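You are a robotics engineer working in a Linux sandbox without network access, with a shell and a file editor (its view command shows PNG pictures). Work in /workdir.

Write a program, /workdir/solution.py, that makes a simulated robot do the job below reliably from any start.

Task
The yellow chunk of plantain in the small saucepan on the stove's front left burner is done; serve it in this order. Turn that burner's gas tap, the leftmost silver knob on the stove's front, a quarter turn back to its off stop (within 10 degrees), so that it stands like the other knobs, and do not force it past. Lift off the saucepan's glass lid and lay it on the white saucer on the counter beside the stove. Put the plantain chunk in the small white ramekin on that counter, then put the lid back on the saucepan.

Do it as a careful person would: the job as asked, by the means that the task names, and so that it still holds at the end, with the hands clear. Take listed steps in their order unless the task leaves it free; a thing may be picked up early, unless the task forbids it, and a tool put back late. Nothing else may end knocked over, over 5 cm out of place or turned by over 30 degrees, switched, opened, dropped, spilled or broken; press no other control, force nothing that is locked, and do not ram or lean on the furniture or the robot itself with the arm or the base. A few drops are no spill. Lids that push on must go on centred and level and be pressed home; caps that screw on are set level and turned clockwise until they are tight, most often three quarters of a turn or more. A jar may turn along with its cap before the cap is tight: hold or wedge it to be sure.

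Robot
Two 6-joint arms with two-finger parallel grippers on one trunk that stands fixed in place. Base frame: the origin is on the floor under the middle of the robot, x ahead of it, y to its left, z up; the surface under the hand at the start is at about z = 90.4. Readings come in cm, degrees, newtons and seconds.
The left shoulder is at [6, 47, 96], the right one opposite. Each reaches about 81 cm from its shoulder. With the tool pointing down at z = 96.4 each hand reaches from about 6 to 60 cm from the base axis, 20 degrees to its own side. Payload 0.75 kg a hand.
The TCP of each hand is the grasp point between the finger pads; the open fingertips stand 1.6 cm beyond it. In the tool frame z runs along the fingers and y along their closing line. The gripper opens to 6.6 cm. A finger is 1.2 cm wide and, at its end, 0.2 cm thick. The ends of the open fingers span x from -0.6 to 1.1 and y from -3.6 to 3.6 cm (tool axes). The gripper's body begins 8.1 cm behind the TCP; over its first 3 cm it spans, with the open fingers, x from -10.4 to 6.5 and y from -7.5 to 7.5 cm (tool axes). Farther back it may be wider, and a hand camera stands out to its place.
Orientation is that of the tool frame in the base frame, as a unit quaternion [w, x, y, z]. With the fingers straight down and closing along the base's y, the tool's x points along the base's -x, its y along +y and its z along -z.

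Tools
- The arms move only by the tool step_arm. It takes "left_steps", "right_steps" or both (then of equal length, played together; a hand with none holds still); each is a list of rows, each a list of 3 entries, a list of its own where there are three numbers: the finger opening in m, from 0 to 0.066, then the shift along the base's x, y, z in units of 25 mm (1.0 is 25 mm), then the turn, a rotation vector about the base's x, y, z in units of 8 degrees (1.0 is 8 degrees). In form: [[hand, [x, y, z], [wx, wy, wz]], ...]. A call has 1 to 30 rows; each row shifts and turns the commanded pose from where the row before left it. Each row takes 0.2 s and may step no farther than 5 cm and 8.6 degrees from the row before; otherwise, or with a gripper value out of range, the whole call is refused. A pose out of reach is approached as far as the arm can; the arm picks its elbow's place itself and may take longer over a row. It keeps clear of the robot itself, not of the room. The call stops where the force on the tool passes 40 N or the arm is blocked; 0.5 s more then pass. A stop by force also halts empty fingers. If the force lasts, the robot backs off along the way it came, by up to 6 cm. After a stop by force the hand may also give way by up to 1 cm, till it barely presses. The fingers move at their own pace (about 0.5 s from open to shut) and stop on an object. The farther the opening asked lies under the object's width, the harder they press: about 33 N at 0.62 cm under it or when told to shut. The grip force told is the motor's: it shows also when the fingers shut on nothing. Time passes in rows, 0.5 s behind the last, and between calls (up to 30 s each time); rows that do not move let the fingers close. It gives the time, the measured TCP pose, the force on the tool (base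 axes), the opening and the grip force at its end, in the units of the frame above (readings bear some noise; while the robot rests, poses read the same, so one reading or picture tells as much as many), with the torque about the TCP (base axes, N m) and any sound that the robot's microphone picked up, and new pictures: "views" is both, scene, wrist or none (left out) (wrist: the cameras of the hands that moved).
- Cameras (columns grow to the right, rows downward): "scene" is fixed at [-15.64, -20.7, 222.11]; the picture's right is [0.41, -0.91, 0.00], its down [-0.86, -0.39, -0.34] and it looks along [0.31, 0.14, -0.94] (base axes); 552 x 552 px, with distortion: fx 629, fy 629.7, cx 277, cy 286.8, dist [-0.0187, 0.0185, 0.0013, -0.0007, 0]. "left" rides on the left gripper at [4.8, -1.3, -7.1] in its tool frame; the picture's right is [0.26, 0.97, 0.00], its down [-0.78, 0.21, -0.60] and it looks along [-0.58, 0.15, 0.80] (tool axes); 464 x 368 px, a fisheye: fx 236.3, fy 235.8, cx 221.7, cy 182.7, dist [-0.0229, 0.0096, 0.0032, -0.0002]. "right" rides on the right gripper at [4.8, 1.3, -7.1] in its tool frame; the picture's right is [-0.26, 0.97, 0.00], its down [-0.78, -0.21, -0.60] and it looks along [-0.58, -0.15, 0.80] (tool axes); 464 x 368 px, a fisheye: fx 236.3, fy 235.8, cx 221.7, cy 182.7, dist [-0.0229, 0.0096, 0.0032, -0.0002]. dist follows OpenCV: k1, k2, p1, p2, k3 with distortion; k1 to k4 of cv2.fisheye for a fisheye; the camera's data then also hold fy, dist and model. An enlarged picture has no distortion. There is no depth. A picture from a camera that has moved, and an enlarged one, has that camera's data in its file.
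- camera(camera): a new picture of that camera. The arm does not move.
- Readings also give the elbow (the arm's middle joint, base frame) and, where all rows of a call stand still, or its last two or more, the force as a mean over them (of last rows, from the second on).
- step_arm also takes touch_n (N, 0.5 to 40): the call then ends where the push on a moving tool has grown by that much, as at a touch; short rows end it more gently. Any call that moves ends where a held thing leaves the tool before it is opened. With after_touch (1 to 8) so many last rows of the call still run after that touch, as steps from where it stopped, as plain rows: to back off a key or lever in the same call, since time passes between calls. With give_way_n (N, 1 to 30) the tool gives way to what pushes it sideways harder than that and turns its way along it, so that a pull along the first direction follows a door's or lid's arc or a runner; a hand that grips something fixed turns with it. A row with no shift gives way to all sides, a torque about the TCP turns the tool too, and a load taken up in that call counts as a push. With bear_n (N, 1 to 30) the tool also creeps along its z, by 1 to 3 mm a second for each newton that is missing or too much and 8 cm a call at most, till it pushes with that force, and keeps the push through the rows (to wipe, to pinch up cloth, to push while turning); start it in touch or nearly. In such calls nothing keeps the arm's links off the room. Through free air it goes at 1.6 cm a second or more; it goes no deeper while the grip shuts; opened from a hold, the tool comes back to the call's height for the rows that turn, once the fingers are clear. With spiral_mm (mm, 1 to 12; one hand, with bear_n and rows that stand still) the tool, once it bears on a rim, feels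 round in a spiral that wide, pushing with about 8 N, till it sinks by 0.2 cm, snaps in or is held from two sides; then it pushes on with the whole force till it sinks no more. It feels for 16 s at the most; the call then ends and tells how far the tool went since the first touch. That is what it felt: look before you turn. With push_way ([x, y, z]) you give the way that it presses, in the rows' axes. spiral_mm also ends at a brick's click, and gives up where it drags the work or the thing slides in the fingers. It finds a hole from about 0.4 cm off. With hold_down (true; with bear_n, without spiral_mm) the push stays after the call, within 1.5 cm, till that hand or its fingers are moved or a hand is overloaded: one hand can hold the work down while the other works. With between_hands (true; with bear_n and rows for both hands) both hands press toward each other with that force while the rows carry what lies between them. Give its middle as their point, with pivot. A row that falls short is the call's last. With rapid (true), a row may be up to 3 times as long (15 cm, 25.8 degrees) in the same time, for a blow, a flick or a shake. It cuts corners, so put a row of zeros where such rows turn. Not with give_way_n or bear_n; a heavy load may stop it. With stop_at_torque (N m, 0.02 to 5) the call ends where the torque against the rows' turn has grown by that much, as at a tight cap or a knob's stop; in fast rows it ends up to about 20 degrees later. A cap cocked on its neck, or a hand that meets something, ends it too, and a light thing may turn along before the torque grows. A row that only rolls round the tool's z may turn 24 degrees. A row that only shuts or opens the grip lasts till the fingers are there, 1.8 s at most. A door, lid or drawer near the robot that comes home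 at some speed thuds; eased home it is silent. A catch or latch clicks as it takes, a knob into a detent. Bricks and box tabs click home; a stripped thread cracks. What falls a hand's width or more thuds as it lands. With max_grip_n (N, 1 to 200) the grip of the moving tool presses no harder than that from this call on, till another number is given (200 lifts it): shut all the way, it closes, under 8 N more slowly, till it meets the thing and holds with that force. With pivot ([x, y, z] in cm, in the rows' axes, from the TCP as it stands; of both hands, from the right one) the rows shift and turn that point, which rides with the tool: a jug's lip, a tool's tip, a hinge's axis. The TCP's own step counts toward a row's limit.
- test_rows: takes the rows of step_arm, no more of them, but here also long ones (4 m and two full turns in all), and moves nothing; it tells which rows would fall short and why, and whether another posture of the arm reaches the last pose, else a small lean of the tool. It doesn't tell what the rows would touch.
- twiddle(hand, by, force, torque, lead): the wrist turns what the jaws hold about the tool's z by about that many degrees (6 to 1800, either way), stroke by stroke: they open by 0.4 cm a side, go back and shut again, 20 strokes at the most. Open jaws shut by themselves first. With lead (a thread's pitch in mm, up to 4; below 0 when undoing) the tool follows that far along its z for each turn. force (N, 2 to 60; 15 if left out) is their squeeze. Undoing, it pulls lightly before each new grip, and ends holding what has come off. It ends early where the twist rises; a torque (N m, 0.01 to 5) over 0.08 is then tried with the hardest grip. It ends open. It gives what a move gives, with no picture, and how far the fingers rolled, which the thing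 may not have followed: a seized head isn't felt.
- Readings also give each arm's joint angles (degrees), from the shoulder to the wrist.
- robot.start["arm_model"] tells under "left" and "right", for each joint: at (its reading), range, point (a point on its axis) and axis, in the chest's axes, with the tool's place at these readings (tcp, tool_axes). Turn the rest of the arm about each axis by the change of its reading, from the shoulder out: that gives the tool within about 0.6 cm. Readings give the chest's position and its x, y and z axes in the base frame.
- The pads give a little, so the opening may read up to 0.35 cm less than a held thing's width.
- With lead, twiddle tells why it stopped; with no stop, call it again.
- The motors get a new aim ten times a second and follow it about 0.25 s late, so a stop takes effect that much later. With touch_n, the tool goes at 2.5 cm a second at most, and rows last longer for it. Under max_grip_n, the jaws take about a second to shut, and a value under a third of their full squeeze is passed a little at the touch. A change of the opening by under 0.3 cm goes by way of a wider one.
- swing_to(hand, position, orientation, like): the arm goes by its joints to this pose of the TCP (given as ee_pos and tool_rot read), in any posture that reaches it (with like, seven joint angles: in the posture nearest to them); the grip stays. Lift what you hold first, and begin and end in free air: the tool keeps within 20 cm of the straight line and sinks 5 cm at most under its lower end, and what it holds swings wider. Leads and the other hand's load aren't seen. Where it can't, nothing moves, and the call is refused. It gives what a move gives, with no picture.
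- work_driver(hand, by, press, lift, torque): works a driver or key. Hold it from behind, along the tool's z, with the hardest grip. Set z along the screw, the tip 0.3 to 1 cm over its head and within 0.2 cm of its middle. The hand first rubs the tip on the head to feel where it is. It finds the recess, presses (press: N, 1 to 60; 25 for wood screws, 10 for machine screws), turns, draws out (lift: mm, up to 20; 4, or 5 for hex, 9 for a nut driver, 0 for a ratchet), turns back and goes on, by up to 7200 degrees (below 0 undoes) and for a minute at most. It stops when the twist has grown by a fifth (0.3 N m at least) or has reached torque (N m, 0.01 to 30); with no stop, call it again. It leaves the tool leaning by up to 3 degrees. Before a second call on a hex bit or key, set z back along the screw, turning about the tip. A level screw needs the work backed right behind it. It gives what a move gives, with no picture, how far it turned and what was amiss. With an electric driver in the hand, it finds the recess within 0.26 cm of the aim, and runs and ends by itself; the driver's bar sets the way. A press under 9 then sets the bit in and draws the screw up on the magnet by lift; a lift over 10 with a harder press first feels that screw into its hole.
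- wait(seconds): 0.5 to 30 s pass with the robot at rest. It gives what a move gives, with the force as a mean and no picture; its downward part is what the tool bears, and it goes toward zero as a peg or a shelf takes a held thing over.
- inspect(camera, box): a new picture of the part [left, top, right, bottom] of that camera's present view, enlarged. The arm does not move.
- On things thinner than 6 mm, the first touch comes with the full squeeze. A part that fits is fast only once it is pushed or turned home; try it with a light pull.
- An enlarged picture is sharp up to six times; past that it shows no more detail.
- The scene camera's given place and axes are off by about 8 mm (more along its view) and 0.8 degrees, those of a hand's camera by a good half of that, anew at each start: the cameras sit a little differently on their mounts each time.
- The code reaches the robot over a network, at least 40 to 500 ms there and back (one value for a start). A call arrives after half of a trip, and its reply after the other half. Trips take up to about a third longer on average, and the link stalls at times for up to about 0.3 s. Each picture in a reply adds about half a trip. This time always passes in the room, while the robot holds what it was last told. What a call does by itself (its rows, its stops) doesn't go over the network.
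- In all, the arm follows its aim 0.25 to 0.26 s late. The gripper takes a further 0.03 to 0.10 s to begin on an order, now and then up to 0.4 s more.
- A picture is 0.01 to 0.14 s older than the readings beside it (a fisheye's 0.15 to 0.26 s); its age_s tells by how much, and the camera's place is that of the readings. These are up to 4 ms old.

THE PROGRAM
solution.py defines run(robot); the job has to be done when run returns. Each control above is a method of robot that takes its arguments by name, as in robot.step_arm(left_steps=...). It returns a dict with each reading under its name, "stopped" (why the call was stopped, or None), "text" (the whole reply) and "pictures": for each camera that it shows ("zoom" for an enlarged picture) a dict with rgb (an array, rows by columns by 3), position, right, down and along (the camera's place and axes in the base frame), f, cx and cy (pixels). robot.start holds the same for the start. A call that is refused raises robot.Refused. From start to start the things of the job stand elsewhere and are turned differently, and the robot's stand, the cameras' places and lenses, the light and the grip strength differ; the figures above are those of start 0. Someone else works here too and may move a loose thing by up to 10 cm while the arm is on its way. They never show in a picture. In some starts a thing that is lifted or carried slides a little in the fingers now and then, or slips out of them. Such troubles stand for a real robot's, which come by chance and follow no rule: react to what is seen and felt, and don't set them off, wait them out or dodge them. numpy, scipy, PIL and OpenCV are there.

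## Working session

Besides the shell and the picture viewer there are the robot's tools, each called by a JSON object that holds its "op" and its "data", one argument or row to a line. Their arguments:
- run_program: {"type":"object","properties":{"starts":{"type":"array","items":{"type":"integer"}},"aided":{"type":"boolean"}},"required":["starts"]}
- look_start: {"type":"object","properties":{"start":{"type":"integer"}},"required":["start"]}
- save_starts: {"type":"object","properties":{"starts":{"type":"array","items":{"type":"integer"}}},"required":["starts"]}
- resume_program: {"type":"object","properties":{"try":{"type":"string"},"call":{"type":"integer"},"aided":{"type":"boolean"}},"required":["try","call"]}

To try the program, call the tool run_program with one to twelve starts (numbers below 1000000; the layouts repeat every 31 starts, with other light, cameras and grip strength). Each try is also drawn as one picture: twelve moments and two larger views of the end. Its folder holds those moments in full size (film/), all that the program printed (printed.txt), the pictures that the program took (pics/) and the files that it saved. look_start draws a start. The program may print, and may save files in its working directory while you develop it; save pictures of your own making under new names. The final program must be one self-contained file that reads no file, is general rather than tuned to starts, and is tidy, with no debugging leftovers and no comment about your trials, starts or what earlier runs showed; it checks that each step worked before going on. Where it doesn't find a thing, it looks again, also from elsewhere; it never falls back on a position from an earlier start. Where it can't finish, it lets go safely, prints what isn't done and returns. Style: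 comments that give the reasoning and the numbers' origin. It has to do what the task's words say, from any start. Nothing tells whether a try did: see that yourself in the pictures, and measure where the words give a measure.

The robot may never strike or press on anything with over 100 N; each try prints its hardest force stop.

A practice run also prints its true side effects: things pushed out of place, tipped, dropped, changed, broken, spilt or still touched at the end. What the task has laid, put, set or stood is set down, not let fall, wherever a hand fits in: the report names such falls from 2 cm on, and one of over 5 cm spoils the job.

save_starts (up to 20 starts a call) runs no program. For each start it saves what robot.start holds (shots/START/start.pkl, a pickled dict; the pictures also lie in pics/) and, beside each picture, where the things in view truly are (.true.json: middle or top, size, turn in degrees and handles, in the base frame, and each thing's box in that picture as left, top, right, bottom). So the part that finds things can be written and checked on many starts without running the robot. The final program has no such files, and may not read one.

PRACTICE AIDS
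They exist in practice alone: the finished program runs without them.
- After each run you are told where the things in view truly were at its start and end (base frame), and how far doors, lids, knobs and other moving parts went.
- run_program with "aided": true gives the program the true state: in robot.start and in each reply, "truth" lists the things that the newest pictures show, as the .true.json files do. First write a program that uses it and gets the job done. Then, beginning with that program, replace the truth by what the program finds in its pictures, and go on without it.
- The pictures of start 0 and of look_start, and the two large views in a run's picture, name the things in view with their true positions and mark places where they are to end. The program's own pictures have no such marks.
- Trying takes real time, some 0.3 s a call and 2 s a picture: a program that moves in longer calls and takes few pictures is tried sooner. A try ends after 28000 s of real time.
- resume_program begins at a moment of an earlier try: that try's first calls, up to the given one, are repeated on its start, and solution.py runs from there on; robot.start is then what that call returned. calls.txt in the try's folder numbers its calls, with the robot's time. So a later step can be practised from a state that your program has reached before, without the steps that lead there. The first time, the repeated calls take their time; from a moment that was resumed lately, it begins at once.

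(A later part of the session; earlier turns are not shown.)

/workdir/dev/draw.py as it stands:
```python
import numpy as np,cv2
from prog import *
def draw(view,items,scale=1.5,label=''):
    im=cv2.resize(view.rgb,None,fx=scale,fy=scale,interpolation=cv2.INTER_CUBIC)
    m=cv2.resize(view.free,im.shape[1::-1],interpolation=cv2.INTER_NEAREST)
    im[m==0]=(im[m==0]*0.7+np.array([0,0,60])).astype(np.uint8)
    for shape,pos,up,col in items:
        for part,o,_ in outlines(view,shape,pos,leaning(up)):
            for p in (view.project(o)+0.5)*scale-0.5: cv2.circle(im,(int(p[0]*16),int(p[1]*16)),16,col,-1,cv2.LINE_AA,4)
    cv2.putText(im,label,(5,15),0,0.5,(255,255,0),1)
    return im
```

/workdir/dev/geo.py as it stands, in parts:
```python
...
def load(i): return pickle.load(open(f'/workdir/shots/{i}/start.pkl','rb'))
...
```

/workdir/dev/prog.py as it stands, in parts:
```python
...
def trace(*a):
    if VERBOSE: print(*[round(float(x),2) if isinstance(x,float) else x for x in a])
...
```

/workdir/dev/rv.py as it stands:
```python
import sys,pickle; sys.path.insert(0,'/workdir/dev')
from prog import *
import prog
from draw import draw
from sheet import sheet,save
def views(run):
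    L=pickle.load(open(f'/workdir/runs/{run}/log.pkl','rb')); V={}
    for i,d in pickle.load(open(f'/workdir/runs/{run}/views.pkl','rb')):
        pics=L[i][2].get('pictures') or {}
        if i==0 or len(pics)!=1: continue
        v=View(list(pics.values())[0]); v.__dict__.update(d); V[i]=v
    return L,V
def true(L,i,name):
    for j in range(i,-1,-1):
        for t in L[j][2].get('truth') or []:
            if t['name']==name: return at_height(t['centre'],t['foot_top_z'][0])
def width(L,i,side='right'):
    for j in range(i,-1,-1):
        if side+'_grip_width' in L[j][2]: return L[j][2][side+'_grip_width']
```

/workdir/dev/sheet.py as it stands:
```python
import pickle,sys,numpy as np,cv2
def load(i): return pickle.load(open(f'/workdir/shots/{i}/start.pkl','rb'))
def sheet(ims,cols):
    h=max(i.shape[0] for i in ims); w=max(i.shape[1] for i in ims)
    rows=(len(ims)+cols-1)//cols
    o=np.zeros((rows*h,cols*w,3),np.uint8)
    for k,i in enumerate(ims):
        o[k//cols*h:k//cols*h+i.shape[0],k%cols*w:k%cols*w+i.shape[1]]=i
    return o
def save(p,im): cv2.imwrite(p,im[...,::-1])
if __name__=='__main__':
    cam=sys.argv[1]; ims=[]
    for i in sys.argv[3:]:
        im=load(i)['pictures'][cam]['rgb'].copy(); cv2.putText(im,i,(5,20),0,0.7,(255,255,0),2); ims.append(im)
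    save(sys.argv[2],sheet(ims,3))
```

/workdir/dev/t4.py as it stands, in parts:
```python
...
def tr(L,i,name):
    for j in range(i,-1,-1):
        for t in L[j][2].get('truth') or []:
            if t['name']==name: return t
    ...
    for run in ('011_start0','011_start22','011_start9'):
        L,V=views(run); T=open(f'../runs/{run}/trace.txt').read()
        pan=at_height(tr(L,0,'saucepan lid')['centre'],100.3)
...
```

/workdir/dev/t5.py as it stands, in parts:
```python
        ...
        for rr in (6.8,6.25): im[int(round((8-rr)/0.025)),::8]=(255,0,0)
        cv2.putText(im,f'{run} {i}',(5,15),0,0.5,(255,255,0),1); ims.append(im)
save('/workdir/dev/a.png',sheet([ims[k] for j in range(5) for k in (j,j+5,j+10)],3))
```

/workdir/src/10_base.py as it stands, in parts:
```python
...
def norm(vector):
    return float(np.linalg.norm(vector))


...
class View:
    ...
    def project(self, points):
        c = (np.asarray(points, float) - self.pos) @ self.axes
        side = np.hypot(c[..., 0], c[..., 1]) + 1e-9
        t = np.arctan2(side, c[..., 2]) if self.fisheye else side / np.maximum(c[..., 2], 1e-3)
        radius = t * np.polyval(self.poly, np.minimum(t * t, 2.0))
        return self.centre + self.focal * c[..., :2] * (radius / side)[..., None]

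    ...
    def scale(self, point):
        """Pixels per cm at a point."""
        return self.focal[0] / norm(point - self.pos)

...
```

{"op": "run_program", "data": {
  "starts": [2,3,5,6,7,8,11,13],
  "aided": true
}}

```text
start 2: the program ran to its end; ended at 307 s after 216 calls; force stops 0; side effects: none; picture: runs/012_start2/film.png
truly, at the start (base frame, cm): front left burner knob middle [28.1, -17.4, 85.4], turned to 90.0 degrees (shut 0.0, open 160.0); saucepan lid middle [43.5, -20.8, 103.0], turned -90.0 degrees; saucer middle [52.6, 11.2, 90.9], turned -111.0 degrees; fried plantain chunk middle [43.5, -20.8, 95.3], turned -90.0 degrees; ramekin middle [33.9, 5.6, 92.5], turned 96.0 degrees; saucepan middle [41.1, -26.7, 97.5], turned -112.0 degrees; back left burner knob middle [28.1, -24.9, 85.4], turned to 0.0 degrees (shut 0.0, open 160.0); spark button middle [28.5, -11.0, 85.1], slid to -0.0 (shut 0.0, open 0.4); oven knob middle [28.1, -35.0, 85.4], turned to 0.0 degrees (shut 0.0, open 210.0); stew pot lid middle [47.5, -49.0, 104.3], turned -90.0 degrees; stew pot middle [47.5, -49.0, 97.7], turned -30.0 degrees; back right burner knob middle [28.1, -44.8, 85.4], turned to 0.0 degrees (shut 0.0, open 160.0); tall pot lid middle [68.5, -21.8, 108.0], turned -90.0 degrees; tall pot middle [68.5, -21.8, 99.6], turned -70.0 degrees; front right burner knob middle [28.1, -52.6, 85.4], turned to 0.0 degrees (shut 0.0, open 160.0)
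truly, at the end (base frame, cm): front left burner knob middle [28.1, -17.4, 85.4], turned to -0.0 degrees (shut 0.0, open 160.0); saucepan lid middle [43.3, -20.8, 103.0], turned -88.0 degrees; saucer middle [52.6, 11.2, 90.9], turned -111.0 degrees; fried plantain chunk middle [34.4, 6.4, 92.1], turned -63.0 degrees; ramekin middle [33.9, 5.6, 92.5], turned 96.0 degrees; saucepan middle [41.1, -26.7, 97.5], turned -112.0 degrees; back left burner knob middle [28.1, -24.9, 85.4], turned to 0.0 degrees (shut 0.0, open 160.0); spark button middle [28.5, -11.0, 85.1], slid to -0.0 (shut 0.0, open 0.4); oven knob middle [28.1, -35.0, 85.4], turned to 0.0 degrees (shut 0.0, open 210.0); stew pot lid middle [47.5, -49.0, 104.3], turned -90.0 degrees; stew pot middle [47.5, -49.0, 97.7], turned -30.0 degrees; back right burner knob middle [28.1, -44.8, 85.4], turned to 0.0 degrees (shut 0.0, open 160.0); tall pot lid middle [68.5, -21.8, 108.0], turned -90.0 degrees
truly, parts that move: front left burner knob turns from 0 (shut) to 160 (open) degrees: 90 at the start, -0 to 90 on the way, -0 at the end; back left burner knob turns from 0 (shut) to 160 (open) degrees: 0 at the start, 0 to 0 on the way, 0 at the end; spark button slides from 0 (shut) to 4 (open) mm: -0 at the start, -0 to -0 on the way, -0 at the end; oven knob turns from 0 (shut) to 210 (open) degrees: 0 at the start, 0 to 0 on the way, 0 at the end; back right burner knob turns from 0 (shut) to 160 (open) degrees: 0 at the start, 0 to 0 on the way, 0 at the end; front right burner knob turns from 0 (shut) to 160 (open) degrees: 0 at the start, 0 to 0 on the way, 0 at the end; oven door turns from 0 (shut) to 88 (open) degrees: -0 at the start, -0 to -0 on the way, -0 at the end; hood fan turns from 0 (shut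) to 360 (open) degrees: 0 at the start, 0 to 0 on the way, 0 at the end

start 3: the program ran to its end; ended at 333 s after 221 calls; force stops 0; side effects: none; picture: runs/012_start3/film.png
truly, at the start (base frame, cm): front left burner knob middle [28.1, -17.4, 85.4], turned to 90.0 degrees (shut 0.0, open 160.0); saucepan lid middle [43.5, -20.8, 103.0], turned -90.0 degrees; saucer middle [56.4, 12.4, 90.9], turned 141.0 degrees; fried plantain chunk middle [43.5, -20.8, 95.3], turned -90.0 degrees; ramekin middle [38.5, 7.6, 92.5], turned -172.0 degrees; saucepan middle [41.1, -26.7, 97.5], turned -112.0 degrees; stew pot lid middle [47.5, -49.0, 104.3], turned -90.0 degrees; back left burner knob middle [28.1, -24.9, 85.4], turned to 0.0 degrees (shut 0.0, open 160.0); oven knob middle [28.1, -35.0, 85.4], turned to 0.0 degrees (shut 0.0, open 210.0); stew pot middle [47.5, -49.0, 97.7], turned -30.0 degrees; back right burner knob middle [28.1, -44.8, 85.4], turned to 0.0 degrees (shut 0.0, open 160.0); spark button middle [28.5, -11.0, 85.1], slid to -0.0 (shut 0.0, open 0.4); tall pot lid middle [68.5, -21.8, 108.0], turned -90.0 degrees; front right burner knob middle [28.1, -52.6, 85.4], turned to 0.0 degrees (shut 0.0, open 160.0); tall pot middle [68.5, -21.8, 99.6], turned -70.0 degrees
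truly, at the end (base frame, cm): front left burner knob middle [28.1, -17.4, 85.4], turned to -0.0 degrees (shut 0.0, open 160.0); saucepan lid middle [43.4, -21.1, 103.1], turned -97.0 degrees; saucer middle [56.3, 12.3, 90.9], turned 141.0 degrees; fried plantain chunk middle [39.1, 9.0, 92.1], turned -63.0 degrees; ramekin middle [38.5, 7.6, 92.5], turned -171.0 degrees; saucepan middle [41.1, -26.7, 97.5], turned -112.0 degrees; stew pot lid middle [47.5, -49.0, 104.3], turned -90.0 degrees; back left burner knob middle [28.1, -24.9, 85.4], turned to 0.0 degrees (shut 0.0, open 160.0); oven knob middle [28.1, -35.0, 85.4], turned to 0.0 degrees (shut 0.0, open 210.0); stew pot middle [47.5, -49.0, 97.7], turned -30.0 degrees; back right burner knob middle [28.1, -44.8, 85.4], turned to 0.0 degrees (shut 0.0, open 160.0); spark button middle [28.5, -11.0, 85.1], slid to -0.0 (shut 0.0, open 0.4); tall pot lid middle [68.5, -21.8, 108.0], turned -90.0 degrees; front right burner knob middle [28.1, -52.6, 85.4], turned to 0.0 degrees (shut 0.0, open 160.0); tall pot middle [68.5, -21.8, 99.6], turned -70.0 degrees
truly, parts that move: front left burner knob turns from 0 (shut) to 160 (open) degrees: 90 at the start, -0 to 90 on the way, -0 at the end; back left burner knob turns from 0 (shut) to 160 (open) degrees: 0 at the start, 0 to 0 on the way, 0 at the end; oven knob turns from 0 (shut) to 210 (open) degrees: 0 at the start, 0 to 0 on the way, 0 at the end; back right burner knob turns from 0 (shut) to 160 (open) degrees: 0 at the start, 0 to 0 on the way, 0 at the end; spark button slides from 0 (shut) to 4 (open) mm: -0 at the start, -0 to -0 on the way, -0 at the end; front right burner knob turns from 0 (shut) to 160 (open) degrees: 0 at the start, 0 to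 0 on the way, 0 at the end; oven door turns from 0 (shut) to 88 (open) degrees: -0 at the start, -0 to -0 on the way, -0 at the end; hood fan turns from 0 (shut) to 360 (open) degrees: 0 at the start, 0 to 0 on the way, 0 at the end

start 5: the program ran to its end; ended at 332 s after 240 calls; force stops 0; side effects: none; picture: runs/012_start5/film.png
truly, at the start (base frame, cm): front left burner knob middle [38.1, -17.4, 85.4], turned to 90.0 degrees (shut 0.0, open 160.0); saucepan lid middle [53.5, -20.8, 103.0], turned -90.0 degrees; saucer middle [63.7, 13.2, 90.9], turned 0.0 degrees; fried plantain chunk middle [53.5, -20.8, 95.3], turned -90.0 degrees; ramekin middle [45.5, 6.1, 92.5], turned 96.0 degrees; saucepan middle [51.1, -26.7, 97.5], turned -112.0 degrees; back left burner knob middle [38.1, -24.9, 85.4], turned to 0.0 degrees (shut 0.0, open 160.0); spark button middle [38.5, -11.0, 85.1], slid to -0.0 (shut 0.0, open 0.4); oven knob middle [38.1, -35.0, 85.4], turned to 0.0 degrees (shut 0.0, open 210.0); gas valve middle [30.0, -60.8, 116.8], turned to -0.0 degrees (shut 0.0, open 90.0); back right burner knob middle [38.1, -44.8, 85.4], turned to 0.0 degrees (shut 0.0, open 160.0); stew pot lid middle [57.5, -49.0, 104.3], turned -90.0 degrees
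truly, at the end (base frame, cm): front left burner knob middle [38.1, -17.4, 85.4], turned to -0.0 degrees (shut 0.0, open 160.0); saucepan lid middle [53.3, -20.7, 103.1], turned -91.0 degrees; saucer middle [63.9, 12.9, 90.9], turned 0.0 degrees; fried plantain chunk middle [46.4, 7.5, 92.1], turned -65.0 degrees; ramekin middle [45.5, 6.1, 92.5], turned 96.0 degrees; saucepan middle [51.1, -26.7, 97.5], turned -112.0 degrees; back left burner knob middle [38.1, -24.9, 85.4], turned to 0.0 degrees (shut 0.0, open 160.0); spark button middle [38.5, -11.0, 85.1], slid to -0.0 (shut 0.0, open 0.4); oven knob middle [38.1, -35.0, 85.4], turned to 0.0 degrees (shut 0.0, open 210.0); gas valve middle [30.0, -60.8, 116.8], turned to -0.0 degrees (shut 0.0, open 90.0); back right burner knob middle [38.1, -44.8, 85.4], turned to 0.0 degrees (shut 0.0, open 160.0); stew pot lid middle [57.5, -49.0, 104.3], turned -90.0 degrees
truly, parts that move: front left burner knob turns from 0 (shut) to 160 (open) degrees: 90 at the start, -0 to 90 on the way, -0 at the end; back left burner knob turns from 0 (shut) to 160 (open) degrees: 0 at the start, 0 to 0 on the way, 0 at the end; spark button slides from 0 (shut) to 4 (open) mm: -0 at the start, -0 to -0 on the way, -0 at the end; oven knob turns from 0 (shut) to 210 (open) degrees: 0 at the start, 0 to 0 on the way, 0 at the end; gas valve turns from 0 (shut) to 90 (open) degrees: -0 at the start, -0 to -0 on the way, -0 at the end; back right burner knob turns from 0 (shut) to 160 (open) degrees: 0 at the start, 0 to 0 on the way, 0 at the end; front right burner knob turns from 0 (shut) to 160 (open) degrees: 0 at the start, 0 to 0 on the way, 0 at the end; oven door turns from 0 (shut) to 88 (open) degrees: -0 at the start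, -0 to -0 on the way, -0 at the end

start 6: the program ran to its end; ended at 294 s after 219 calls; force stops 0; side effects: none; picture: runs/012_start6/film.png
truly, at the start (base frame, cm): front left burner knob middle [33.1, -22.4, 85.4], turned to 90.0 degrees (shut 0.0, open 160.0); saucepan lid middle [48.5, -25.8, 103.0], turned -90.0 degrees; saucer middle [60.8, 9.2, 90.9], turned 21.0 degrees; fried plantain chunk middle [48.5, -25.8, 95.3], turned -90.0 degrees; ramekin middle [42.1, -2.3, 92.5], turned 177.0 degrees; saucepan middle [46.1, -31.7, 97.5], turned -112.0 degrees; back left burner knob middle [33.1, -29.9, 85.4], turned to 0.0 degrees (shut 0.0, open 160.0); spark button middle [33.5, -16.0, 85.1], slid to -0.0 (shut 0.0, open 0.4); oven knob middle [33.1, -40.0, 85.4], turned to 0.0 degrees (shut 0.0, open 210.0); back right burner knob middle [33.1, -49.8, 85.4], turned to 0.0 degrees (shut 0.0, open 160.0); stew pot lid middle [52.5, -54.0, 104.3], turned -90.0 degrees
truly, at the end (base frame, cm): front left burner knob middle [33.1, -22.4, 85.4], turned to -0.0 degrees (shut 0.0, open 160.0); saucepan lid middle [48.5, -25.5, 103.0], turned -89.0 degrees; saucer middle [60.9, 9.1, 90.9], turned 21.0 degrees; fried plantain chunk middle [42.0, -2.1, 92.1], turned -66.0 degrees; ramekin middle [42.1, -2.3, 92.5], turned 177.0 degrees; saucepan middle [46.1, -31.7, 97.5], turned -112.0 degrees; back left burner knob middle [33.1, -29.9, 85.4], turned to 0.0 degrees (shut 0.0, open 160.0); spark button middle [33.5, -16.0, 85.1], slid to -0.0 (shut 0.0, open 0.4); oven knob middle [33.1, -40.0, 85.4], turned to 0.0 degrees (shut 0.0, open 210.0); back right burner knob middle [33.1, -49.8, 85.4], turned to 0.0 degrees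 (shut 0.0, open 160.0); stew pot lid middle [52.5, -54.0, 104.3], turned -90.0 degrees; gas valve middle [25.0, -65.8, 116.8], turned to -0.0 degrees (shut 0.0, open 90.0)
truly, parts that move: front left burner knob turns from 0 (shut) to 160 (open) degrees: 90 at the start, -0 to 90 on the way, -0 at the end; back left burner knob turns from 0 (shut) to 160 (open) degrees: 0 at the start, 0 to 0 on the way, 0 at the end; spark button slides from 0 (shut) to 4 (open) mm: -0 at the start, -0 to -0 on the way, -0 at the end; oven knob turns from 0 (shut) to 210 (open) degrees: 0 at the start, 0 to 0 on the way, 0 at the end; back right burner knob turns from 0 (shut) to 160 (open) degrees: 0 at the start, 0 to 0 on the way, 0 at the end; front right burner knob turns from 0 (shut) to 160 (open) degrees: 0 at the start, 0 to 0 on the way, 0 at the end; oven door turns from 0 (shut) to 88 (open) degrees: -0 at the start, -0 to -0 on the way, -0 at the end; gas valve turns from 0 (shut) to 90 (open) degrees: -0 at the start, -0 to -0 on the way, -0 at the end

start 7: the program ran to its end; ended at 176 s after 140 calls; force stops 0; side effects: none; picture: runs/012_start7/film.png
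truly, at the start (base frame, cm): front left burner knob middle [28.1, -27.4, 85.4], turned to 90.0 degrees (shut 0.0, open 160.0); saucepan lid middle [43.5, -30.8, 103.0], turned -90.0 degrees; saucer middle [56.5, -7.0, 90.9], turned -135.0 degrees; fried plantain chunk middle [43.5, -30.8, 95.3], turned -90.0 degrees; ramekin middle [36.1, -1.3, 92.5], turned -155.0 degrees; saucepan middle [41.1, -36.7, 97.5], turned -112.0 degrees; back left burner knob middle [28.1, -34.9, 85.4], turned to 0.0 degrees (shut 0.0, open 160.0); oven knob middle [28.1, -45.0, 85.4], turned to 0.0 degrees (shut 0.0, open 210.0); spark button middle [28.5, -21.0, 85.1], slid to -0.0 (shut 0.0, open 0.4); stew pot lid middle [47.5, -59.0, 104.3], turned -90.0 degrees; gas valve middle [20.0, -70.8, 116.8], turned to -0.0 degrees (shut 0.0, open 90.0); back right burner knob middle [28.1, -54.8, 85.4], turned to 0.0 degrees (shut 0.0, open 160.0); stew pot middle [47.5, -59.0, 97.7], turned -30.0 degrees; front right burner knob middle [28.1, -62.6, 85.4], turned to 0.0 degrees (shut 0.0, open 160.0); tall pot lid middle [68.5, -31.8, 108.0], turned -90.0 degrees
truly, at the end (base frame, cm): front left burner knob middle [28.1, -27.4, 85.4], turned to -0.0 degrees (shut 0.0, open 160.0); saucepan lid middle [43.2, -30.6, 103.1], turned -90.0 degrees; saucer middle [56.6, -6.9, 90.9], turned -135.0 degrees; fried plantain chunk middle [36.2, -1.1, 92.1], turned -58.0 degrees; ramekin middle [36.1, -1.3, 92.5], turned -155.0 degrees; saucepan middle [41.1, -36.7, 97.5], turned -112.0 degrees; back left burner knob middle [28.1, -34.9, 85.4], turned to 0.0 degrees (shut 0.0, open 160.0); oven knob middle [28.1, -45.0, 85.4], turned to 0.0 degrees (shut 0.0, open 210.0); spark button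 middle [28.5, -21.0, 85.1], slid to -0.0 (shut 0.0, open 0.4); stew pot lid middle [47.5, -59.0, 104.3], turned -90.0 degrees; gas valve middle [20.0, -70.8, 116.8], turned to -0.0 degrees (shut 0.0, open 90.0); back right burner knob middle [28.1, -54.8, 85.4], turned to 0.0 degrees (shut 0.0, open 160.0); stew pot middle [47.5, -59.0, 97.7], turned -30.0 degrees; tall pot lid middle [68.5, -31.8, 108.0], turned -90.0 degrees; front right burner knob middle [28.1, -62.6, 85.4], turned to 0.0 degrees (shut 0.0, open 160.0)
truly, parts that move: front left burner knob turns from 0 (shut) to 160 (open) degrees: 90 at the start, -0 to 90 on the way, -0 at the end; back left burner knob turns from 0 (shut) to 160 (open) degrees: 0 at the start, 0 to 0 on the way, 0 at the end; oven knob turns from 0 (shut) to 210 (open) degrees: 0 at the start, 0 to 0 on the way, 0 at the end; spark button slides from 0 (shut) to 4 (open) mm: -0 at the start, -0 to -0 on the way, -0 at the end; gas valve turns from 0 (shut) to 90 (open) degrees: -0 at the start, -0 to -0 on the way, -0 at the end; back right burner knob turns from 0 (shut) to 160 (open) degrees: 0 at the start, 0 to 0 on the way, 0 at the end; front right burner knob turns from 0 (shut) to 160 (open) degrees: 0 at the start, 0 to 0 on the way, 0 at the end; oven door turns from 0 (shut) to 88 (open) degrees: -0 at the start, -0 to -0 on the way, -0 at the end

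start 8: the program ran to its end; ended at 186 s after 138 calls; force stops 0; side effects: none; picture: runs/012_start8/film.png
truly, at the start (base frame, cm): front left burner knob middle [28.1, -27.4, 85.4], turned to 90.0 degrees (shut 0.0, open 160.0); saucepan lid middle [43.5, -30.8, 103.0], turned -90.0 degrees; saucer middle [57.8, -5.7, 90.9], turned -93.0 degrees; fried plantain chunk middle [43.5, -30.8, 95.3], turned -90.0 degrees; ramekin middle [39.4, -4.7, 92.5], turned 174.0 degrees; saucepan middle [41.1, -36.7, 97.5], turned -112.0 degrees; back left burner knob middle [28.1, -34.9, 85.4], turned to 0.0 degrees (shut 0.0, open 160.0); stew pot lid middle [47.5, -59.0, 104.3], turned -90.0 degrees; oven knob middle [28.1, -45.0, 85.4], turned to 0.0 degrees (shut 0.0, open 210.0); spark button middle [28.5, -21.0, 85.1], slid to -0.0 (shut 0.0, open 0.4); stew pot middle [47.5, -59.0, 97.7], turned -30.0 degrees; back right burner knob middle [28.1, -54.8, 85.4], turned to 0.0 degrees (shut 0.0, open 160.0); tall pot lid middle [68.5, -31.8, 108.0], turned -90.0 degrees; tall pot middle [68.5, -31.8, 99.6], turned -70.0 degrees; front right burner knob middle [28.1, -62.6, 85.4], turned to 0.0 degrees (shut 0.0, open 160.0)
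truly, at the end (base frame, cm): front left burner knob middle [28.1, -27.4, 85.4], turned to -0.0 degrees (shut 0.0, open 160.0); saucepan lid middle [43.2, -30.8, 103.1], turned -90.0 degrees; saucer middle [57.9, -5.7, 90.9], turned -93.0 degrees; fried plantain chunk middle [39.5, -4.5, 92.1], turned -62.0 degrees; ramekin middle [39.4, -4.7, 92.5], turned 174.0 degrees; saucepan middle [41.1, -36.7, 97.5], turned -112.0 degrees; back left burner knob middle [28.1, -34.9, 85.4], turned to 0.0 degrees (shut 0.0, open 160.0); stew pot lid middle [47.5, -59.0, 104.3], turned -90.0 degrees; oven knob middle [28.1, -45.0, 85.4], turned to 0.0 degrees (shut 0.0, open 210.0); spark button middle [28.5, -21.0, 85.1], slid to -0.0 (shut 0.0, open 0.4); stew pot middle [47.5, -59.0, 97.7], turned -30.0 degrees; back right burner knob middle [28.1, -54.8, 85.4], turned to 0.0 degrees (shut 0.0, open 160.0); tall pot lid middle [68.5, -31.8, 108.0], turned -90.0 degrees
truly, parts that move: front left burner knob turns from 0 (shut) to 160 (open) degrees: 90 at the start, -0 to 90 on the way, -0 at the end; back left burner knob turns from 0 (shut) to 160 (open) degrees: 0 at the start, 0 to 0 on the way, 0 at the end; oven knob turns from 0 (shut) to 210 (open) degrees: 0 at the start, 0 to 0 on the way, 0 at the end; spark button slides from 0 (shut) to 4 (open) mm: -0 at the start, -0 to -0 on the way, -0 at the end; back right burner knob turns from 0 (shut) to 160 (open) degrees: 0 at the start, 0 to 0 on the way, 0 at the end; front right burner knob turns from 0 (shut) to 160 (open) degrees: 0 at the start, 0 to 0 on the way, 0 at the end; oven door turns from 0 (shut) to 88 (open) degrees: -0 at the start, -0 to -0 on the way, -0 at the end; hood fan turns from 0 (shut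) to 360 (open) degrees: 0 at the start, 0 to 0 on the way, 0 at the end

start 11: the program ran to its end; ended at 394 s after 228 calls; force stops 0; side effects: none; picture: runs/012_start11/film.png
truly, at the start (base frame, cm): front left burner knob middle [28.1, -17.4, 85.4], turned to 90.0 degrees (shut 0.0, open 160.0); saucepan lid middle [43.5, -20.8, 103.0], turned -90.0 degrees; saucer middle [57.5, 9.6, 90.9], turned -10.0 degrees; fried plantain chunk middle [43.5, -20.8, 95.3], turned -90.0 degrees; ramekin middle [37.8, 11.2, 92.5], turned -102.0 degrees; saucepan middle [41.1, -26.7, 97.5], turned -112.0 degrees; back left burner knob middle [28.1, -24.9, 85.4], turned to 0.0 degrees (shut 0.0, open 160.0); spark button middle [28.5, -11.0, 85.1], slid to -0.0 (shut 0.0, open 0.4); oven knob middle [28.1, -35.0, 85.4], turned to 0.0 degrees (shut 0.0, open 210.0); stew pot lid middle [47.5, -49.0, 104.3], turned -90.0 degrees; tall pot lid middle [68.5, -21.8, 108.0], turned -90.0 degrees; stew pot middle [47.5, -49.0, 97.7], turned -30.0 degrees; back right burner knob middle [28.1, -44.8, 85.4], turned to 0.0 degrees (shut 0.0, open 160.0); gas valve middle [20.0, -60.8, 116.8], turned to -0.0 degrees (shut 0.0, open 90.0); tall pot middle [68.5, -21.8, 99.6], turned -70.0 degrees
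truly, at the end (base frame, cm): front left burner knob middle [28.1, -17.4, 85.4], turned to -0.0 degrees (shut 0.0, open 160.0); saucepan lid middle [43.4, -20.9, 103.0], turned -92.0 degrees; saucer middle [57.5, 9.5, 90.9], turned -10.0 degrees; fried plantain chunk middle [38.0, 12.3, 92.1], turned -67.0 degrees; ramekin middle [37.5, 11.1, 92.5], turned -103.0 degrees; saucepan middle [41.1, -26.7, 97.5], turned -112.0 degrees; back left burner knob middle [28.1, -24.9, 85.4], turned to 0.0 degrees (shut 0.0, open 160.0); spark button middle [28.5, -11.0, 85.1], slid to -0.0 (shut 0.0, open 0.4); oven knob middle [28.1, -35.0, 85.4], turned to 0.0 degrees (shut 0.0, open 210.0); stew pot lid middle [47.5, -49.0, 104.3], turned -90.0 degrees; tall pot lid middle [68.5, -21.8, 108.0], turned -90.0 degrees; stew pot middle [47.5, -49.0, 97.7], turned -30.0 degrees; back right burner knob middle [28.1, -44.8, 85.4], turned to 0.0 degrees (shut 0.0, open 160.0); gas valve middle [20.0, -60.8, 116.8], turned to -0.0 degrees (shut 0.0, open 90.0); tall pot middle [68.5, -21.8, 99.6], turned -70.0 degrees; hood fan middle [65.0, -28.4, 145.6], turned to 0.0 degrees (shut 0.0, open 360.0)
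truly, parts that move: front left burner knob turns from 0 (shut) to 160 (open) degrees: 90 at the start, -0 to 90 on the way, -0 at the end; back left burner knob turns from 0 (shut) to 160 (open) degrees: 0 at the start, 0 to 0 on the way, 0 at the end; spark button slides from 0 (shut) to 4 (open) mm: -0 at the start, -0 to -0 on the way, -0 at the end; oven knob turns from 0 (shut) to 210 (open) degrees: 0 at the start, 0 to 0 on the way, 0 at the end; back right burner knob turns from 0 (shut) to 160 (open) degrees: 0 at the start, 0 to 0 on the way, 0 at the end; gas valve turns from 0 (shut) to 90 (open) degrees: -0 at the start, -0 to -0 on the way, -0 at the end; front right burner knob turns from 0 (shut) to 160 (open) degrees: 0 at the start, 0 to 0 on the way, 0 at the end; oven door turns from 0 (shut) to 88 (open) degrees: -0 at the start, -0 to -0 on the way, -0 at the end

start 13: the program ran to its end; ended at 293 s after 187 calls; force stops 0; side effects: none; picture: runs/012_start13/film.png
truly, at the start (base frame, cm): front left burner knob middle [28.1, -17.4, 85.4], turned to 90.0 degrees (shut 0.0, open 160.0); saucepan lid middle [43.5, -20.8, 103.0], turned -90.0 degrees; saucer middle [55.2, 8.6, 90.9], turned 98.0 degrees; fried plantain chunk middle [43.5, -20.8, 95.3], turned -90.0 degrees; ramekin middle [37.5, 3.7, 92.5], turned 105.0 degrees; saucepan middle [41.1, -26.7, 97.5], turned -112.0 degrees; back left burner knob middle [28.1, -24.9, 85.4], turned to 0.0 degrees (shut 0.0, open 160.0); oven knob middle [28.1, -35.0, 85.4], turned to 0.0 degrees (shut 0.0, open 210.0); spark button middle [28.5, -11.0, 85.1], slid to -0.0 (shut 0.0, open 0.4); stew pot lid middle [47.5, -49.0, 104.3], turned -90.0 degrees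; gas valve middle [20.0, -60.8, 116.8], turned to -0.0 degrees (shut 0.0, open 90.0); back right burner knob middle [28.1, -44.8, 85.4], turned to 0.0 degrees (shut 0.0, open 160.0); stew pot middle [47.5, -49.0, 97.7], turned -30.0 degrees; tall pot lid middle [68.5, -21.8, 108.0], turned -90.0 degrees; front right burner knob middle [28.1, -52.6, 85.4], turned to 0.0 degrees (shut 0.0, open 160.0)
truly, at the end (base frame, cm): front left burner knob middle [28.1, -17.4, 85.4], turned to -0.0 degrees (shut 0.0, open 160.0); saucepan lid middle [55.1, 8.6, 94.1], turned -50.0 degrees; saucer middle [55.2, 8.6, 90.9], turned 98.0 degrees; fried plantain chunk middle [38.1, 4.3, 92.1], turned -67.0 degrees; ramekin middle [37.5, 3.7, 92.5], turned 105.0 degrees; saucepan middle [41.1, -26.7, 97.5], turned -112.0 degrees; back left burner knob middle [28.1, -24.9, 85.4], turned to 0.0 degrees (shut 0.0, open 160.0); spark button middle [28.5, -11.0, 85.1], slid to -0.0 (shut 0.0, open 0.4); oven knob middle [28.1, -35.0, 85.4], turned to 0.0 degrees (shut 0.0, open 210.0); stew pot lid middle [47.5, -49.0, 104.3], turned -90.0 degrees; back right burner knob middle [28.1, -44.8, 85.4], turned to 0.0 degrees (shut 0.0, open 160.0); gas valve middle [20.0, -60.8, 116.8], turned to -0.0 degrees (shut 0.0, open 90.0); stew pot middle [47.5, -49.0, 97.7], turned -30.0 degrees; tall pot lid middle [68.5, -21.8, 108.0], turned -90.0 degrees; front right burner knob middle [28.1, -52.6, 85.4], turned to 0.0 degrees (shut 0.0, open 160.0)
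truly, parts that move: front left burner knob turns from 0 (shut) to 160 (open) degrees: 90 at the start, -0 to 90 on the way, -0 at the end; back left burner knob turns from 0 (shut) to 160 (open) degrees: 0 at the start, 0 to 0 on the way, 0 at the end; oven knob turns from 0 (shut) to 210 (open) degrees: 0 at the start, 0 to 0 on the way, 0 at the end; spark button slides from 0 (shut) to 4 (open) mm: -0 at the start, -0 to -0 on the way, -0 at the end; gas valve turns from 0 (shut) to 90 (open) degrees: -0 at the start, -0 to -0 on the way, -0 at the end; back right burner knob turns from 0 (shut) to 160 (open) degrees: 0 at the start, 0 to 0 on the way, 0 at the end; front right burner knob turns from 0 (shut) to 160 (open) degrees: 0 at the start, 0 to 0 on the way, 0 at the end; oven door turns from 0 (shut) to 88 (open) degrees: -0 at the start, -0 to -0 on the way, -0 at the end
Not done: put the plantain in the ramekin; put the lid back on the saucepan. Reason: the plantain was not seen in the pan.
```

```bash
cd /workdir && for s in 2 3 5 6 7 8 11 13; do echo "== $s"; grep -E "SETBACK|STOP|SOUND|EXC|laid|served|at chunk|at ramekin|clear|plan |on seat" runs/012_start$s/trace.txt | sed 's/\[(.*//' | cut -c1-110 | tr '\n' ';' | sed 's/  */ /g'; echo; done
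```

```text
== 2
#35 plan right 25 ;#63 on seat [ 0.15 0.07 -0.15];#68 laid ramekin [-0.01 0.07 -0.08] [-0.03 0.14];#68 plan left 20 ;#100 on seat [ 0.17 -0.21 0.31];#105 laid saucer [ 0.05 -0.15 0.35] [0.31 0.72];#117 clear 0.89 8.00;#120 at chunk True [-0.08 -0.07 0.65];#134 at ramekin True [ 0.27 0.24 -0.28] [0.25 0.48 2.3 ] 18.00;#140 served [0.74 1.11 2.8 ];#140 plan left 19 ;#174 on seat [0.18 0. 0.06];#179 laid ramekin [ 0.12 0.17 -0.12] [-0.18 0.2 ];#179 plan right 27 ;#209 on seat [-0.07 0.04 0.19];#214 laid saucepan [-0.12 0.06 0.23] [-0.19 0.19];
== 3
#36 plan right 33 ;#65 on seat [0.21 0.1 0.13];#70 laid ramekin [0.11 0.07 0.15] [0.12 0.08];#70 plan left 23 ;#102 on seat [ 0.26 -0.21 0.39];#107 laid saucer [ 0.06 -0.3 0.4 ] [0.58 0.12];#119 clear 0.92 8.00;#122 at chunk True [-0.1 0. 0.55];#136 at ramekin True [ 0.05 0.13 -0.14] [0.41 0.7 2.7 ] 27.00;#142 served [0.86 1.76 2.8 ];#142 plan left 26 ;#176 on seat [-0.02 -0.05 -0.11];#181 laid ramekin [-0.07 -0.18 -0.23] [0.15 0.46];#181 plan right 32 ;#214 on seat [ 0.11 -0.18 0.19];#219 laid saucepan [-0.04 -0.29 0.22] [-0.06 1.3 ];
== 5
#16 SETBACK the gas tap was not found;#55 plan right 38 ;#84 on seat [0.23 0.25 0.33];#89 laid ramekin [0.11 0.16 0.28] [0.41 0.3 ];#89 plan left 38 ;#121 on seat [ 0.39 -0.26 0.38];#126 laid saucer [ 0.62 -0.31 0.48] [-2.66 1.19];#139 clear 0.96 8.00;#142 at chunk True [-0.05 -0.03 -0.56];#156 at ramekin True [ 0.05 0.01 -0.06] [0.56 0.74 3.6 ] 31.00;#162 served [1.12 1.73 2.8 ];#162 plan left 40 ;#195 on seat [ 0.18 -0.19 0.19];#200 laid ramekin [ 0.63 -0.34 -0.15] [-0.75 0.24];#200 plan right 37 ;#233 on seat [ 0.03 0.04 -0.03];#238 laid saucepan [0.01 0.06 0.04] [-0.23 -0.37];
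== 6
#37 plan right 19 ;#65 on seat [ 0.03 -0.02 -0.2 ];#70 laid ramekin [-0.29 0.03 -0.19] [0.15 0.85];#70 plan left 37 ;#103 on seat [ 0.34 -0.14 0.43];#108 laid saucer [ 0.33 -0.17 0.48] [-0.7 0.35];#121 clear 0.66 8.00;#124 at chunk True [-0.02 -0.01 0.37];#138 at ramekin True [ 0.1 0.08 -0.32] [0.21 0.26 2.3 ] 11.00;#144 served [0.14 0.53 2.8 ];#144 plan left 38 ;#178 on seat [ 0.03 -0.16 -0.12];#183 laid ramekin [ 0.01 -0.24 -0.12] [0.18 0.13];#183 plan right 19 ;#212 on seat [0.23 0.15 0.2 ];#217 laid saucepan [0.06 0.31 0.29] [ 0.25 -0.29];
== 7
#36 plan right 30 ;#64 on seat [0.3 0.22 0.47];#69 laid saucer [0.01 0.45 0.51] [-0.21 -1.11];#80 clear 0.92 8.00;#82 at chunk True [-0.15 -0.08 0.07];#97 at ramekin True [ 0.06 -0.09 0.05] [0.13 0.2 2.3 ] 8.00;#103 served [0.73 0.08 2.8 ];#103 plan right 32 ;#133 on seat [0.06 0.08 0.13];#138 laid saucepan [-0.16 0.24 0.1 ] [ 0.57 -0.04];
== 8
#34 plan right 36 ;#63 on seat [0.19 0.12 0.49];#68 laid saucer [ 0.12 -0.06 0.55] [-0.19 0.31];#79 clear 0.91 8.00;#81 at chunk True [-0.09 0.1 -0.08];#96 at ramekin True [ 0.06 -0.03 0.09] [0.15 0.19 2.3 ] 8.00;#102 served [0.4 0.4 2.8];#102 plan right 36 ;#131 on seat [-0. 0.04 0.16];#136 laid saucepan [-0.06 -0.2 0.09] [0.77 0.21];
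== 11
#35 plan right 39 ;#42 SETBACK the lid has been moved;#45 plan right 39 ;#72 on seat [0.23 0.1 0.21];#77 laid ramekin [-0.02 0.19 0.24] [-0.09 -0.18];#77 plan left 27 ;#109 on seat [ 0.25 -0.24 0.35];#114 laid saucer [ 0. -0.53 0.37] [0.86 1.13];#126 clear 0.88 8.00;#129 at chunk True [-0.12 0.01 0.32];#144 at ramekin False [-0.08 -0.03 -0.89] [0.46 0.85 3.2 ] 32.00;#150 served [0.71 1.52 2.8 ];#150 plan left 31 ;#184 on seat [-0.03 -0. 0.03];#189 laid ramekin [-0.82 -0.18 -0.31] [ 0.29 -0.03];#189 plan right 36 ;#221 on seat [ 0.18 -0.09 0.12];#226 laid saucepan [-0.17 0.15 0.12] [-0.09 -0.27];
== 13
#36 plan right 25 ;#65 on seat [-0.05 0.23 -0.23];#70 laid ramekin [-0.05 0.08 -0.39] [ 0.23 -0.04];#70 plan left 28 ;#102 on seat [ 0.02 -0.22 0.3 ];#107 laid saucer [ 0.06 -0.14 0.3 ] [ 0.79 -0.23];#119 clear 0.97 8.00;#122 at chunk True [-0.13 -0.07 0.75];#136 at ramekin True [ 0.23 0.1 -0.26] [0.29 0.46 2.3 ] 18.00;#142 served None;#142 SETBACK the plantain is not in the ramekin;#152 SETBACK the plantain was not seen in the pan;#159 SETBACK the plantain was not seen in the pan;#167 SETBACK the plantain was not seen in the pan;#174 SETBACK the plantain was not seen in the pan;#182 SETBACK the plantain was not seen in the pan;
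```

```bash
cd /workdir && grep -n -A14 "at ramekin" runs/012_start13/trace.txt | cut -c1-150 | head -30; cat runs/012_start*/trace.txt | grep " sight " | python3 -c "
import sys,re,collections,numpy as np
D=collections.defaultdict(list)
for l in sys.stdin:
    m=re.match(r'#\d+ sight (\w+) ([\d.]+) .*\] (-?[\d.]+) moved \[(.*)\]',l); D[m[1],m[2]].append([float(m[3]),*map(float,m[4].split())])
for k,v in D.items():
    v=np.array(v); print(k,len(v),'score min/p10/med',v[:,0].min(),np.percentile(v[:,0],10).round(2),np.median(v[:,0]),'moved max',np.abs(v[:,1:]).max(0))
"; cat runs/012_start*/trace.txt | grep " held " | awk '{print $(NF-1)}' | sort -n | head -5 | tr '\n' ' '
```

```text
60:#136 at ramekin True [ 0.23  0.1  -0.26] [0.29 0.46 2.3 ] 18.00
61-#141 sight ramekin 3.00 [37.46  3.33 90.28] lean [ 0.23 -0.15] 0.55 moved [-0.05 -0.19  0.24]
62-#142 patch [38.25  3.28 93.08] 2.25 7.25
63-#142 served None
64-#142 SETBACK the plantain is not in the ramekin
65-#145 scene False False 4.12
66-#151 sight saucepan 3.00 [ 43.48 -21.06 100.26] lean [-0.48  0.09] 0.59 moved [ 0.02 -0.03  0.01]
67-#152 patch [38.02 -1.27 96.56] 0.42 20.56
68-#152 SETBACK the plantain was not seen in the pan
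69-#155 scene False False 5.04
70-#158 sight saucepan 3.00 [ 43.48 -21.02 100.26] lean [-0.32  0.03] 0.59 moved [-0.    0.04 -0.  ]
71-#159 patch [38.12 -1.23 96.56] 0.43 20.33
72-#159 SETBACK the plantain was not seen in the pan
73-#162 scene False False 5.04
74-#166 sight saucepan 3.00 [ 43.45 -21.03 100.24] lean [-0.42  0.06] 0.58 moved [-0.03 -0.   -0.02]
('lid', '3.00') 105 score min/p10/med 0.22 0.44 0.49 moved max [1.09 2.16 1.15]
('lid', '14.00') 1 score min/p10/med 0.62 0.62 0.62 moved max [0.08 0.01 0.01]
('ramekin', '3.00') 27 score min/p10/med 0.46 0.48 0.55 moved max [1.34 0.78 0.82]
('ramekin', '0.80') 38 score min/p10/med 0.28 0.38 0.515 moved max [0.36 0.24 0.38]
('saucer', '3.00') 8 score min/p10/med 0.39 0.4 0.525 moved max [0.81 1.09 0.51]
('saucer', '0.80') 16 score min/p10/med 0.27 0.34 0.455 moved max [0.37 0.19 0.24]
('saucepan', '3.00') 20 score min/p10/med 0.4 0.44 0.56 moved max [0.71 0.47 0.56]
('saucepan', '0.80') 14 score min/p10/med 0.36 0.37 0.43 moved max [0.32 0.18 0.2 ]
0.19 0.23 0.28 0.28 0.30 
```

```bash
cd /workdir && sed -n 1,8p runs/012_start5/trace.txt | cut -c1-120; sed -n '/plan right/,+8p' runs/012_start11/trace.txt | head -8 | cut -c1-140; grep -E " held .* 0\.(19|2[0-9]) " runs/012_start*/trace.txt | cut -c1-120; cd dev; python3 - <<'E'
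from rv import *
ims=[]
for run,i in (('012_start13',142),('012_start5',3),('012_start5',7),('012_start11',40)):
    L=pickle.load(open(f'/workdir/runs/{run}/log.pkl','rb'))
    while not L[i][2].get('pictures'): i+=1
    im=cv2.resize(list(L[i][2]['pictures'].values())[0]['rgb'],None,fx=1.0,fy=1.0); cv2.putText(im,f'{run} {i}',(5,15),0,0.5,(255,255,0),1); ims.append(im)
save('/workdir/dev/a.png',sheet(ims,4))
E
```

```text
#3 tap None 14.00 1 9
#7 tap None 14.00 1 7
#11 tap None 14.00 2 7
#15 tap None 14.00 1 7
#16 SETBACK the gas tap was not found
#19 scene False False 6.59
#22 tap [ 38.99 -18.32  84.75   2.36   0.12  -3.92  84.91] 3.29 3 8
#24 mount right [-0.32 -0.    0.04] 0.88
#35 plan right 39 [(inf, 'right'), (49.4, 'right'), (inf, 'left'), (inf, 'left')]
#41 sight lid 3.00 [ 43.43 -19.72 100.66] lean [ 1.52 -0.55] 0.22 moved [0.95 1.32 1.1 ]
#42 sight lid 14.00 [ 42.56 -21.05  99.58] lean [-1.64  1.4 ] 0.62 moved [ 0.08 -0.01  0.01]
#42 SETBACK the lid has been moved
#45 scene False False 6.59
#45 plan right 39 [(inf, 'right'), (49.4, 'right'), (inf, 'left'), (inf, 'left')]
#48 sight lid 3.00 [ 43.66 -19.89 100.73] lean [-0.51  1.3 ] 0.34 moved [1.09 1.16 1.15]
#50 sight lid 3.00 [ 43.47 -19.82 101.06] lean [-2.22 -4.76] 0.53 moved [-0.09 -0.18  0.28]
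runs/012_start11/trace.txt:#97 held [1.7  0.03 3.92] lean [ 0.57 -0.83] 0.23 3.82
runs/012_start3/trace.txt:#57 held [ 2.48 -0.01  4.08] lean [ 0.19 -0.21] 0.41 3.93
runs/012_start3/trace.txt:#161 held [2.   0.01 4.65] lean [-1.94 -0.38] 0.19 3.98
runs/012_start5/trace.txt:#78 held [ 2.7  -0.01  3.46] lean [-0.1  -0.46] 0.28 3.83
runs/012_start5/trace.txt:#109 held [3.04 0.02 3.6 ] lean [ 0.64 -0.81] 0.28 3.88
runs/012_start6/trace.txt:#170 held [3.07 0.02 3.67] lean [ 0.21 -0.04] 0.38 3.89
```

View /workdir/dev/a.png

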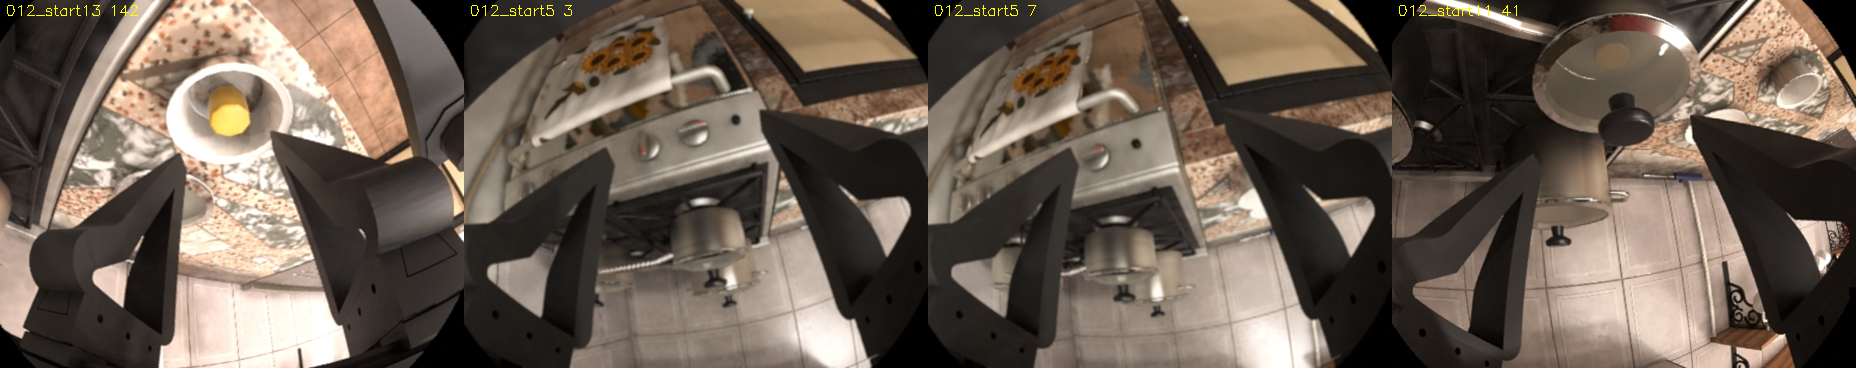

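```bash
cd /workdir
cd dev && cat > t9.py <<'E'
from t4 import *
import glob,os
ims=[];ims2=[]
for run in sorted(os.path.basename(p) for p in glob.glob('../runs/01[12]_*')):
    L,V=views(run); got=set()
    for i,v in V.items():
        who=L[i][3]
        if 'plantain' not in who or L[i][1].get('camera')=='scene': continue
        t=tr(L,i,'fried plantain chunk'); c=np.array(t['centre'])
        if c[2]>96: continue
        key='ram' if c[2]<93 else ('panfar' if norm(c-v.pos)>17 else 'pannear' if norm(c-v.pos)<14.5 else None)
        if key is None or key in got: continue
        got.add(key); p=v.project(c); R=int(5.5*v.scale(c))
        crop=cv2.resize(cv2.getRectSubPix(v.rgb,(2*R,2*R),tuple(map(float,p))),(150,150))
        r,g,b=np.moveaxis(cv2.GaussianBlur(crop.astype(np.float32),(0,0),0.8),2,0)
        y=(g-b-0.6*np.maximum(r-g,0)*0)/(0.5*(g+b)+25)
        y=(np.minimum(g,r)-b-0.5*(r-g))/(g+25)
        m=cv2.applyColorMap(np.clip(y*255/0.7,0,255).astype(np.uint8),cv2.COLORMAP_TURBO)[...,::-1]
        ims.append(np.vstack([crop,m]))
save('/workdir/dev/a.png',sheet(ims,12))
E
python3 t9.py; python3 - <<'E'
from t4 import *
import glob,os
for run in sorted(os.path.basename(p) for p in glob.glob('../runs/01[12]_*')):
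    T=open(f'../runs/{run}/trace.txt').read(); h=[(int(m[1]),np.array(m[2].split(),float),float(m[3])) for m in re.finditer(r'#(\d+) held \[(.*?)\].* ([\d.]+)\n',T)]
    print(run,[(b[0],list(np.round(b[1]-a[1],1)),round(b[2]-a[2],2)) for a,b in zip(h,h[1:]) if b[0]-a[0]<14 and norm(b[1]-a[1])>0.25].__repr__().replace('np.float64',''))
E
```

```text
011_start0 []
011_start22 []
011_start9 [(56, [(0.0), (0.3), (-0.1)], -0.04)]
012_start11 []
012_start13 []
012_start2 []
012_start3 [(96, [(0.1), (-0.4), (-0.2)], -0.06), (168, [(-0.4), (0.0), (0.3)], 0.0)]
012_start5 []
012_start6 []
012_start7 []
012_start8 []
```

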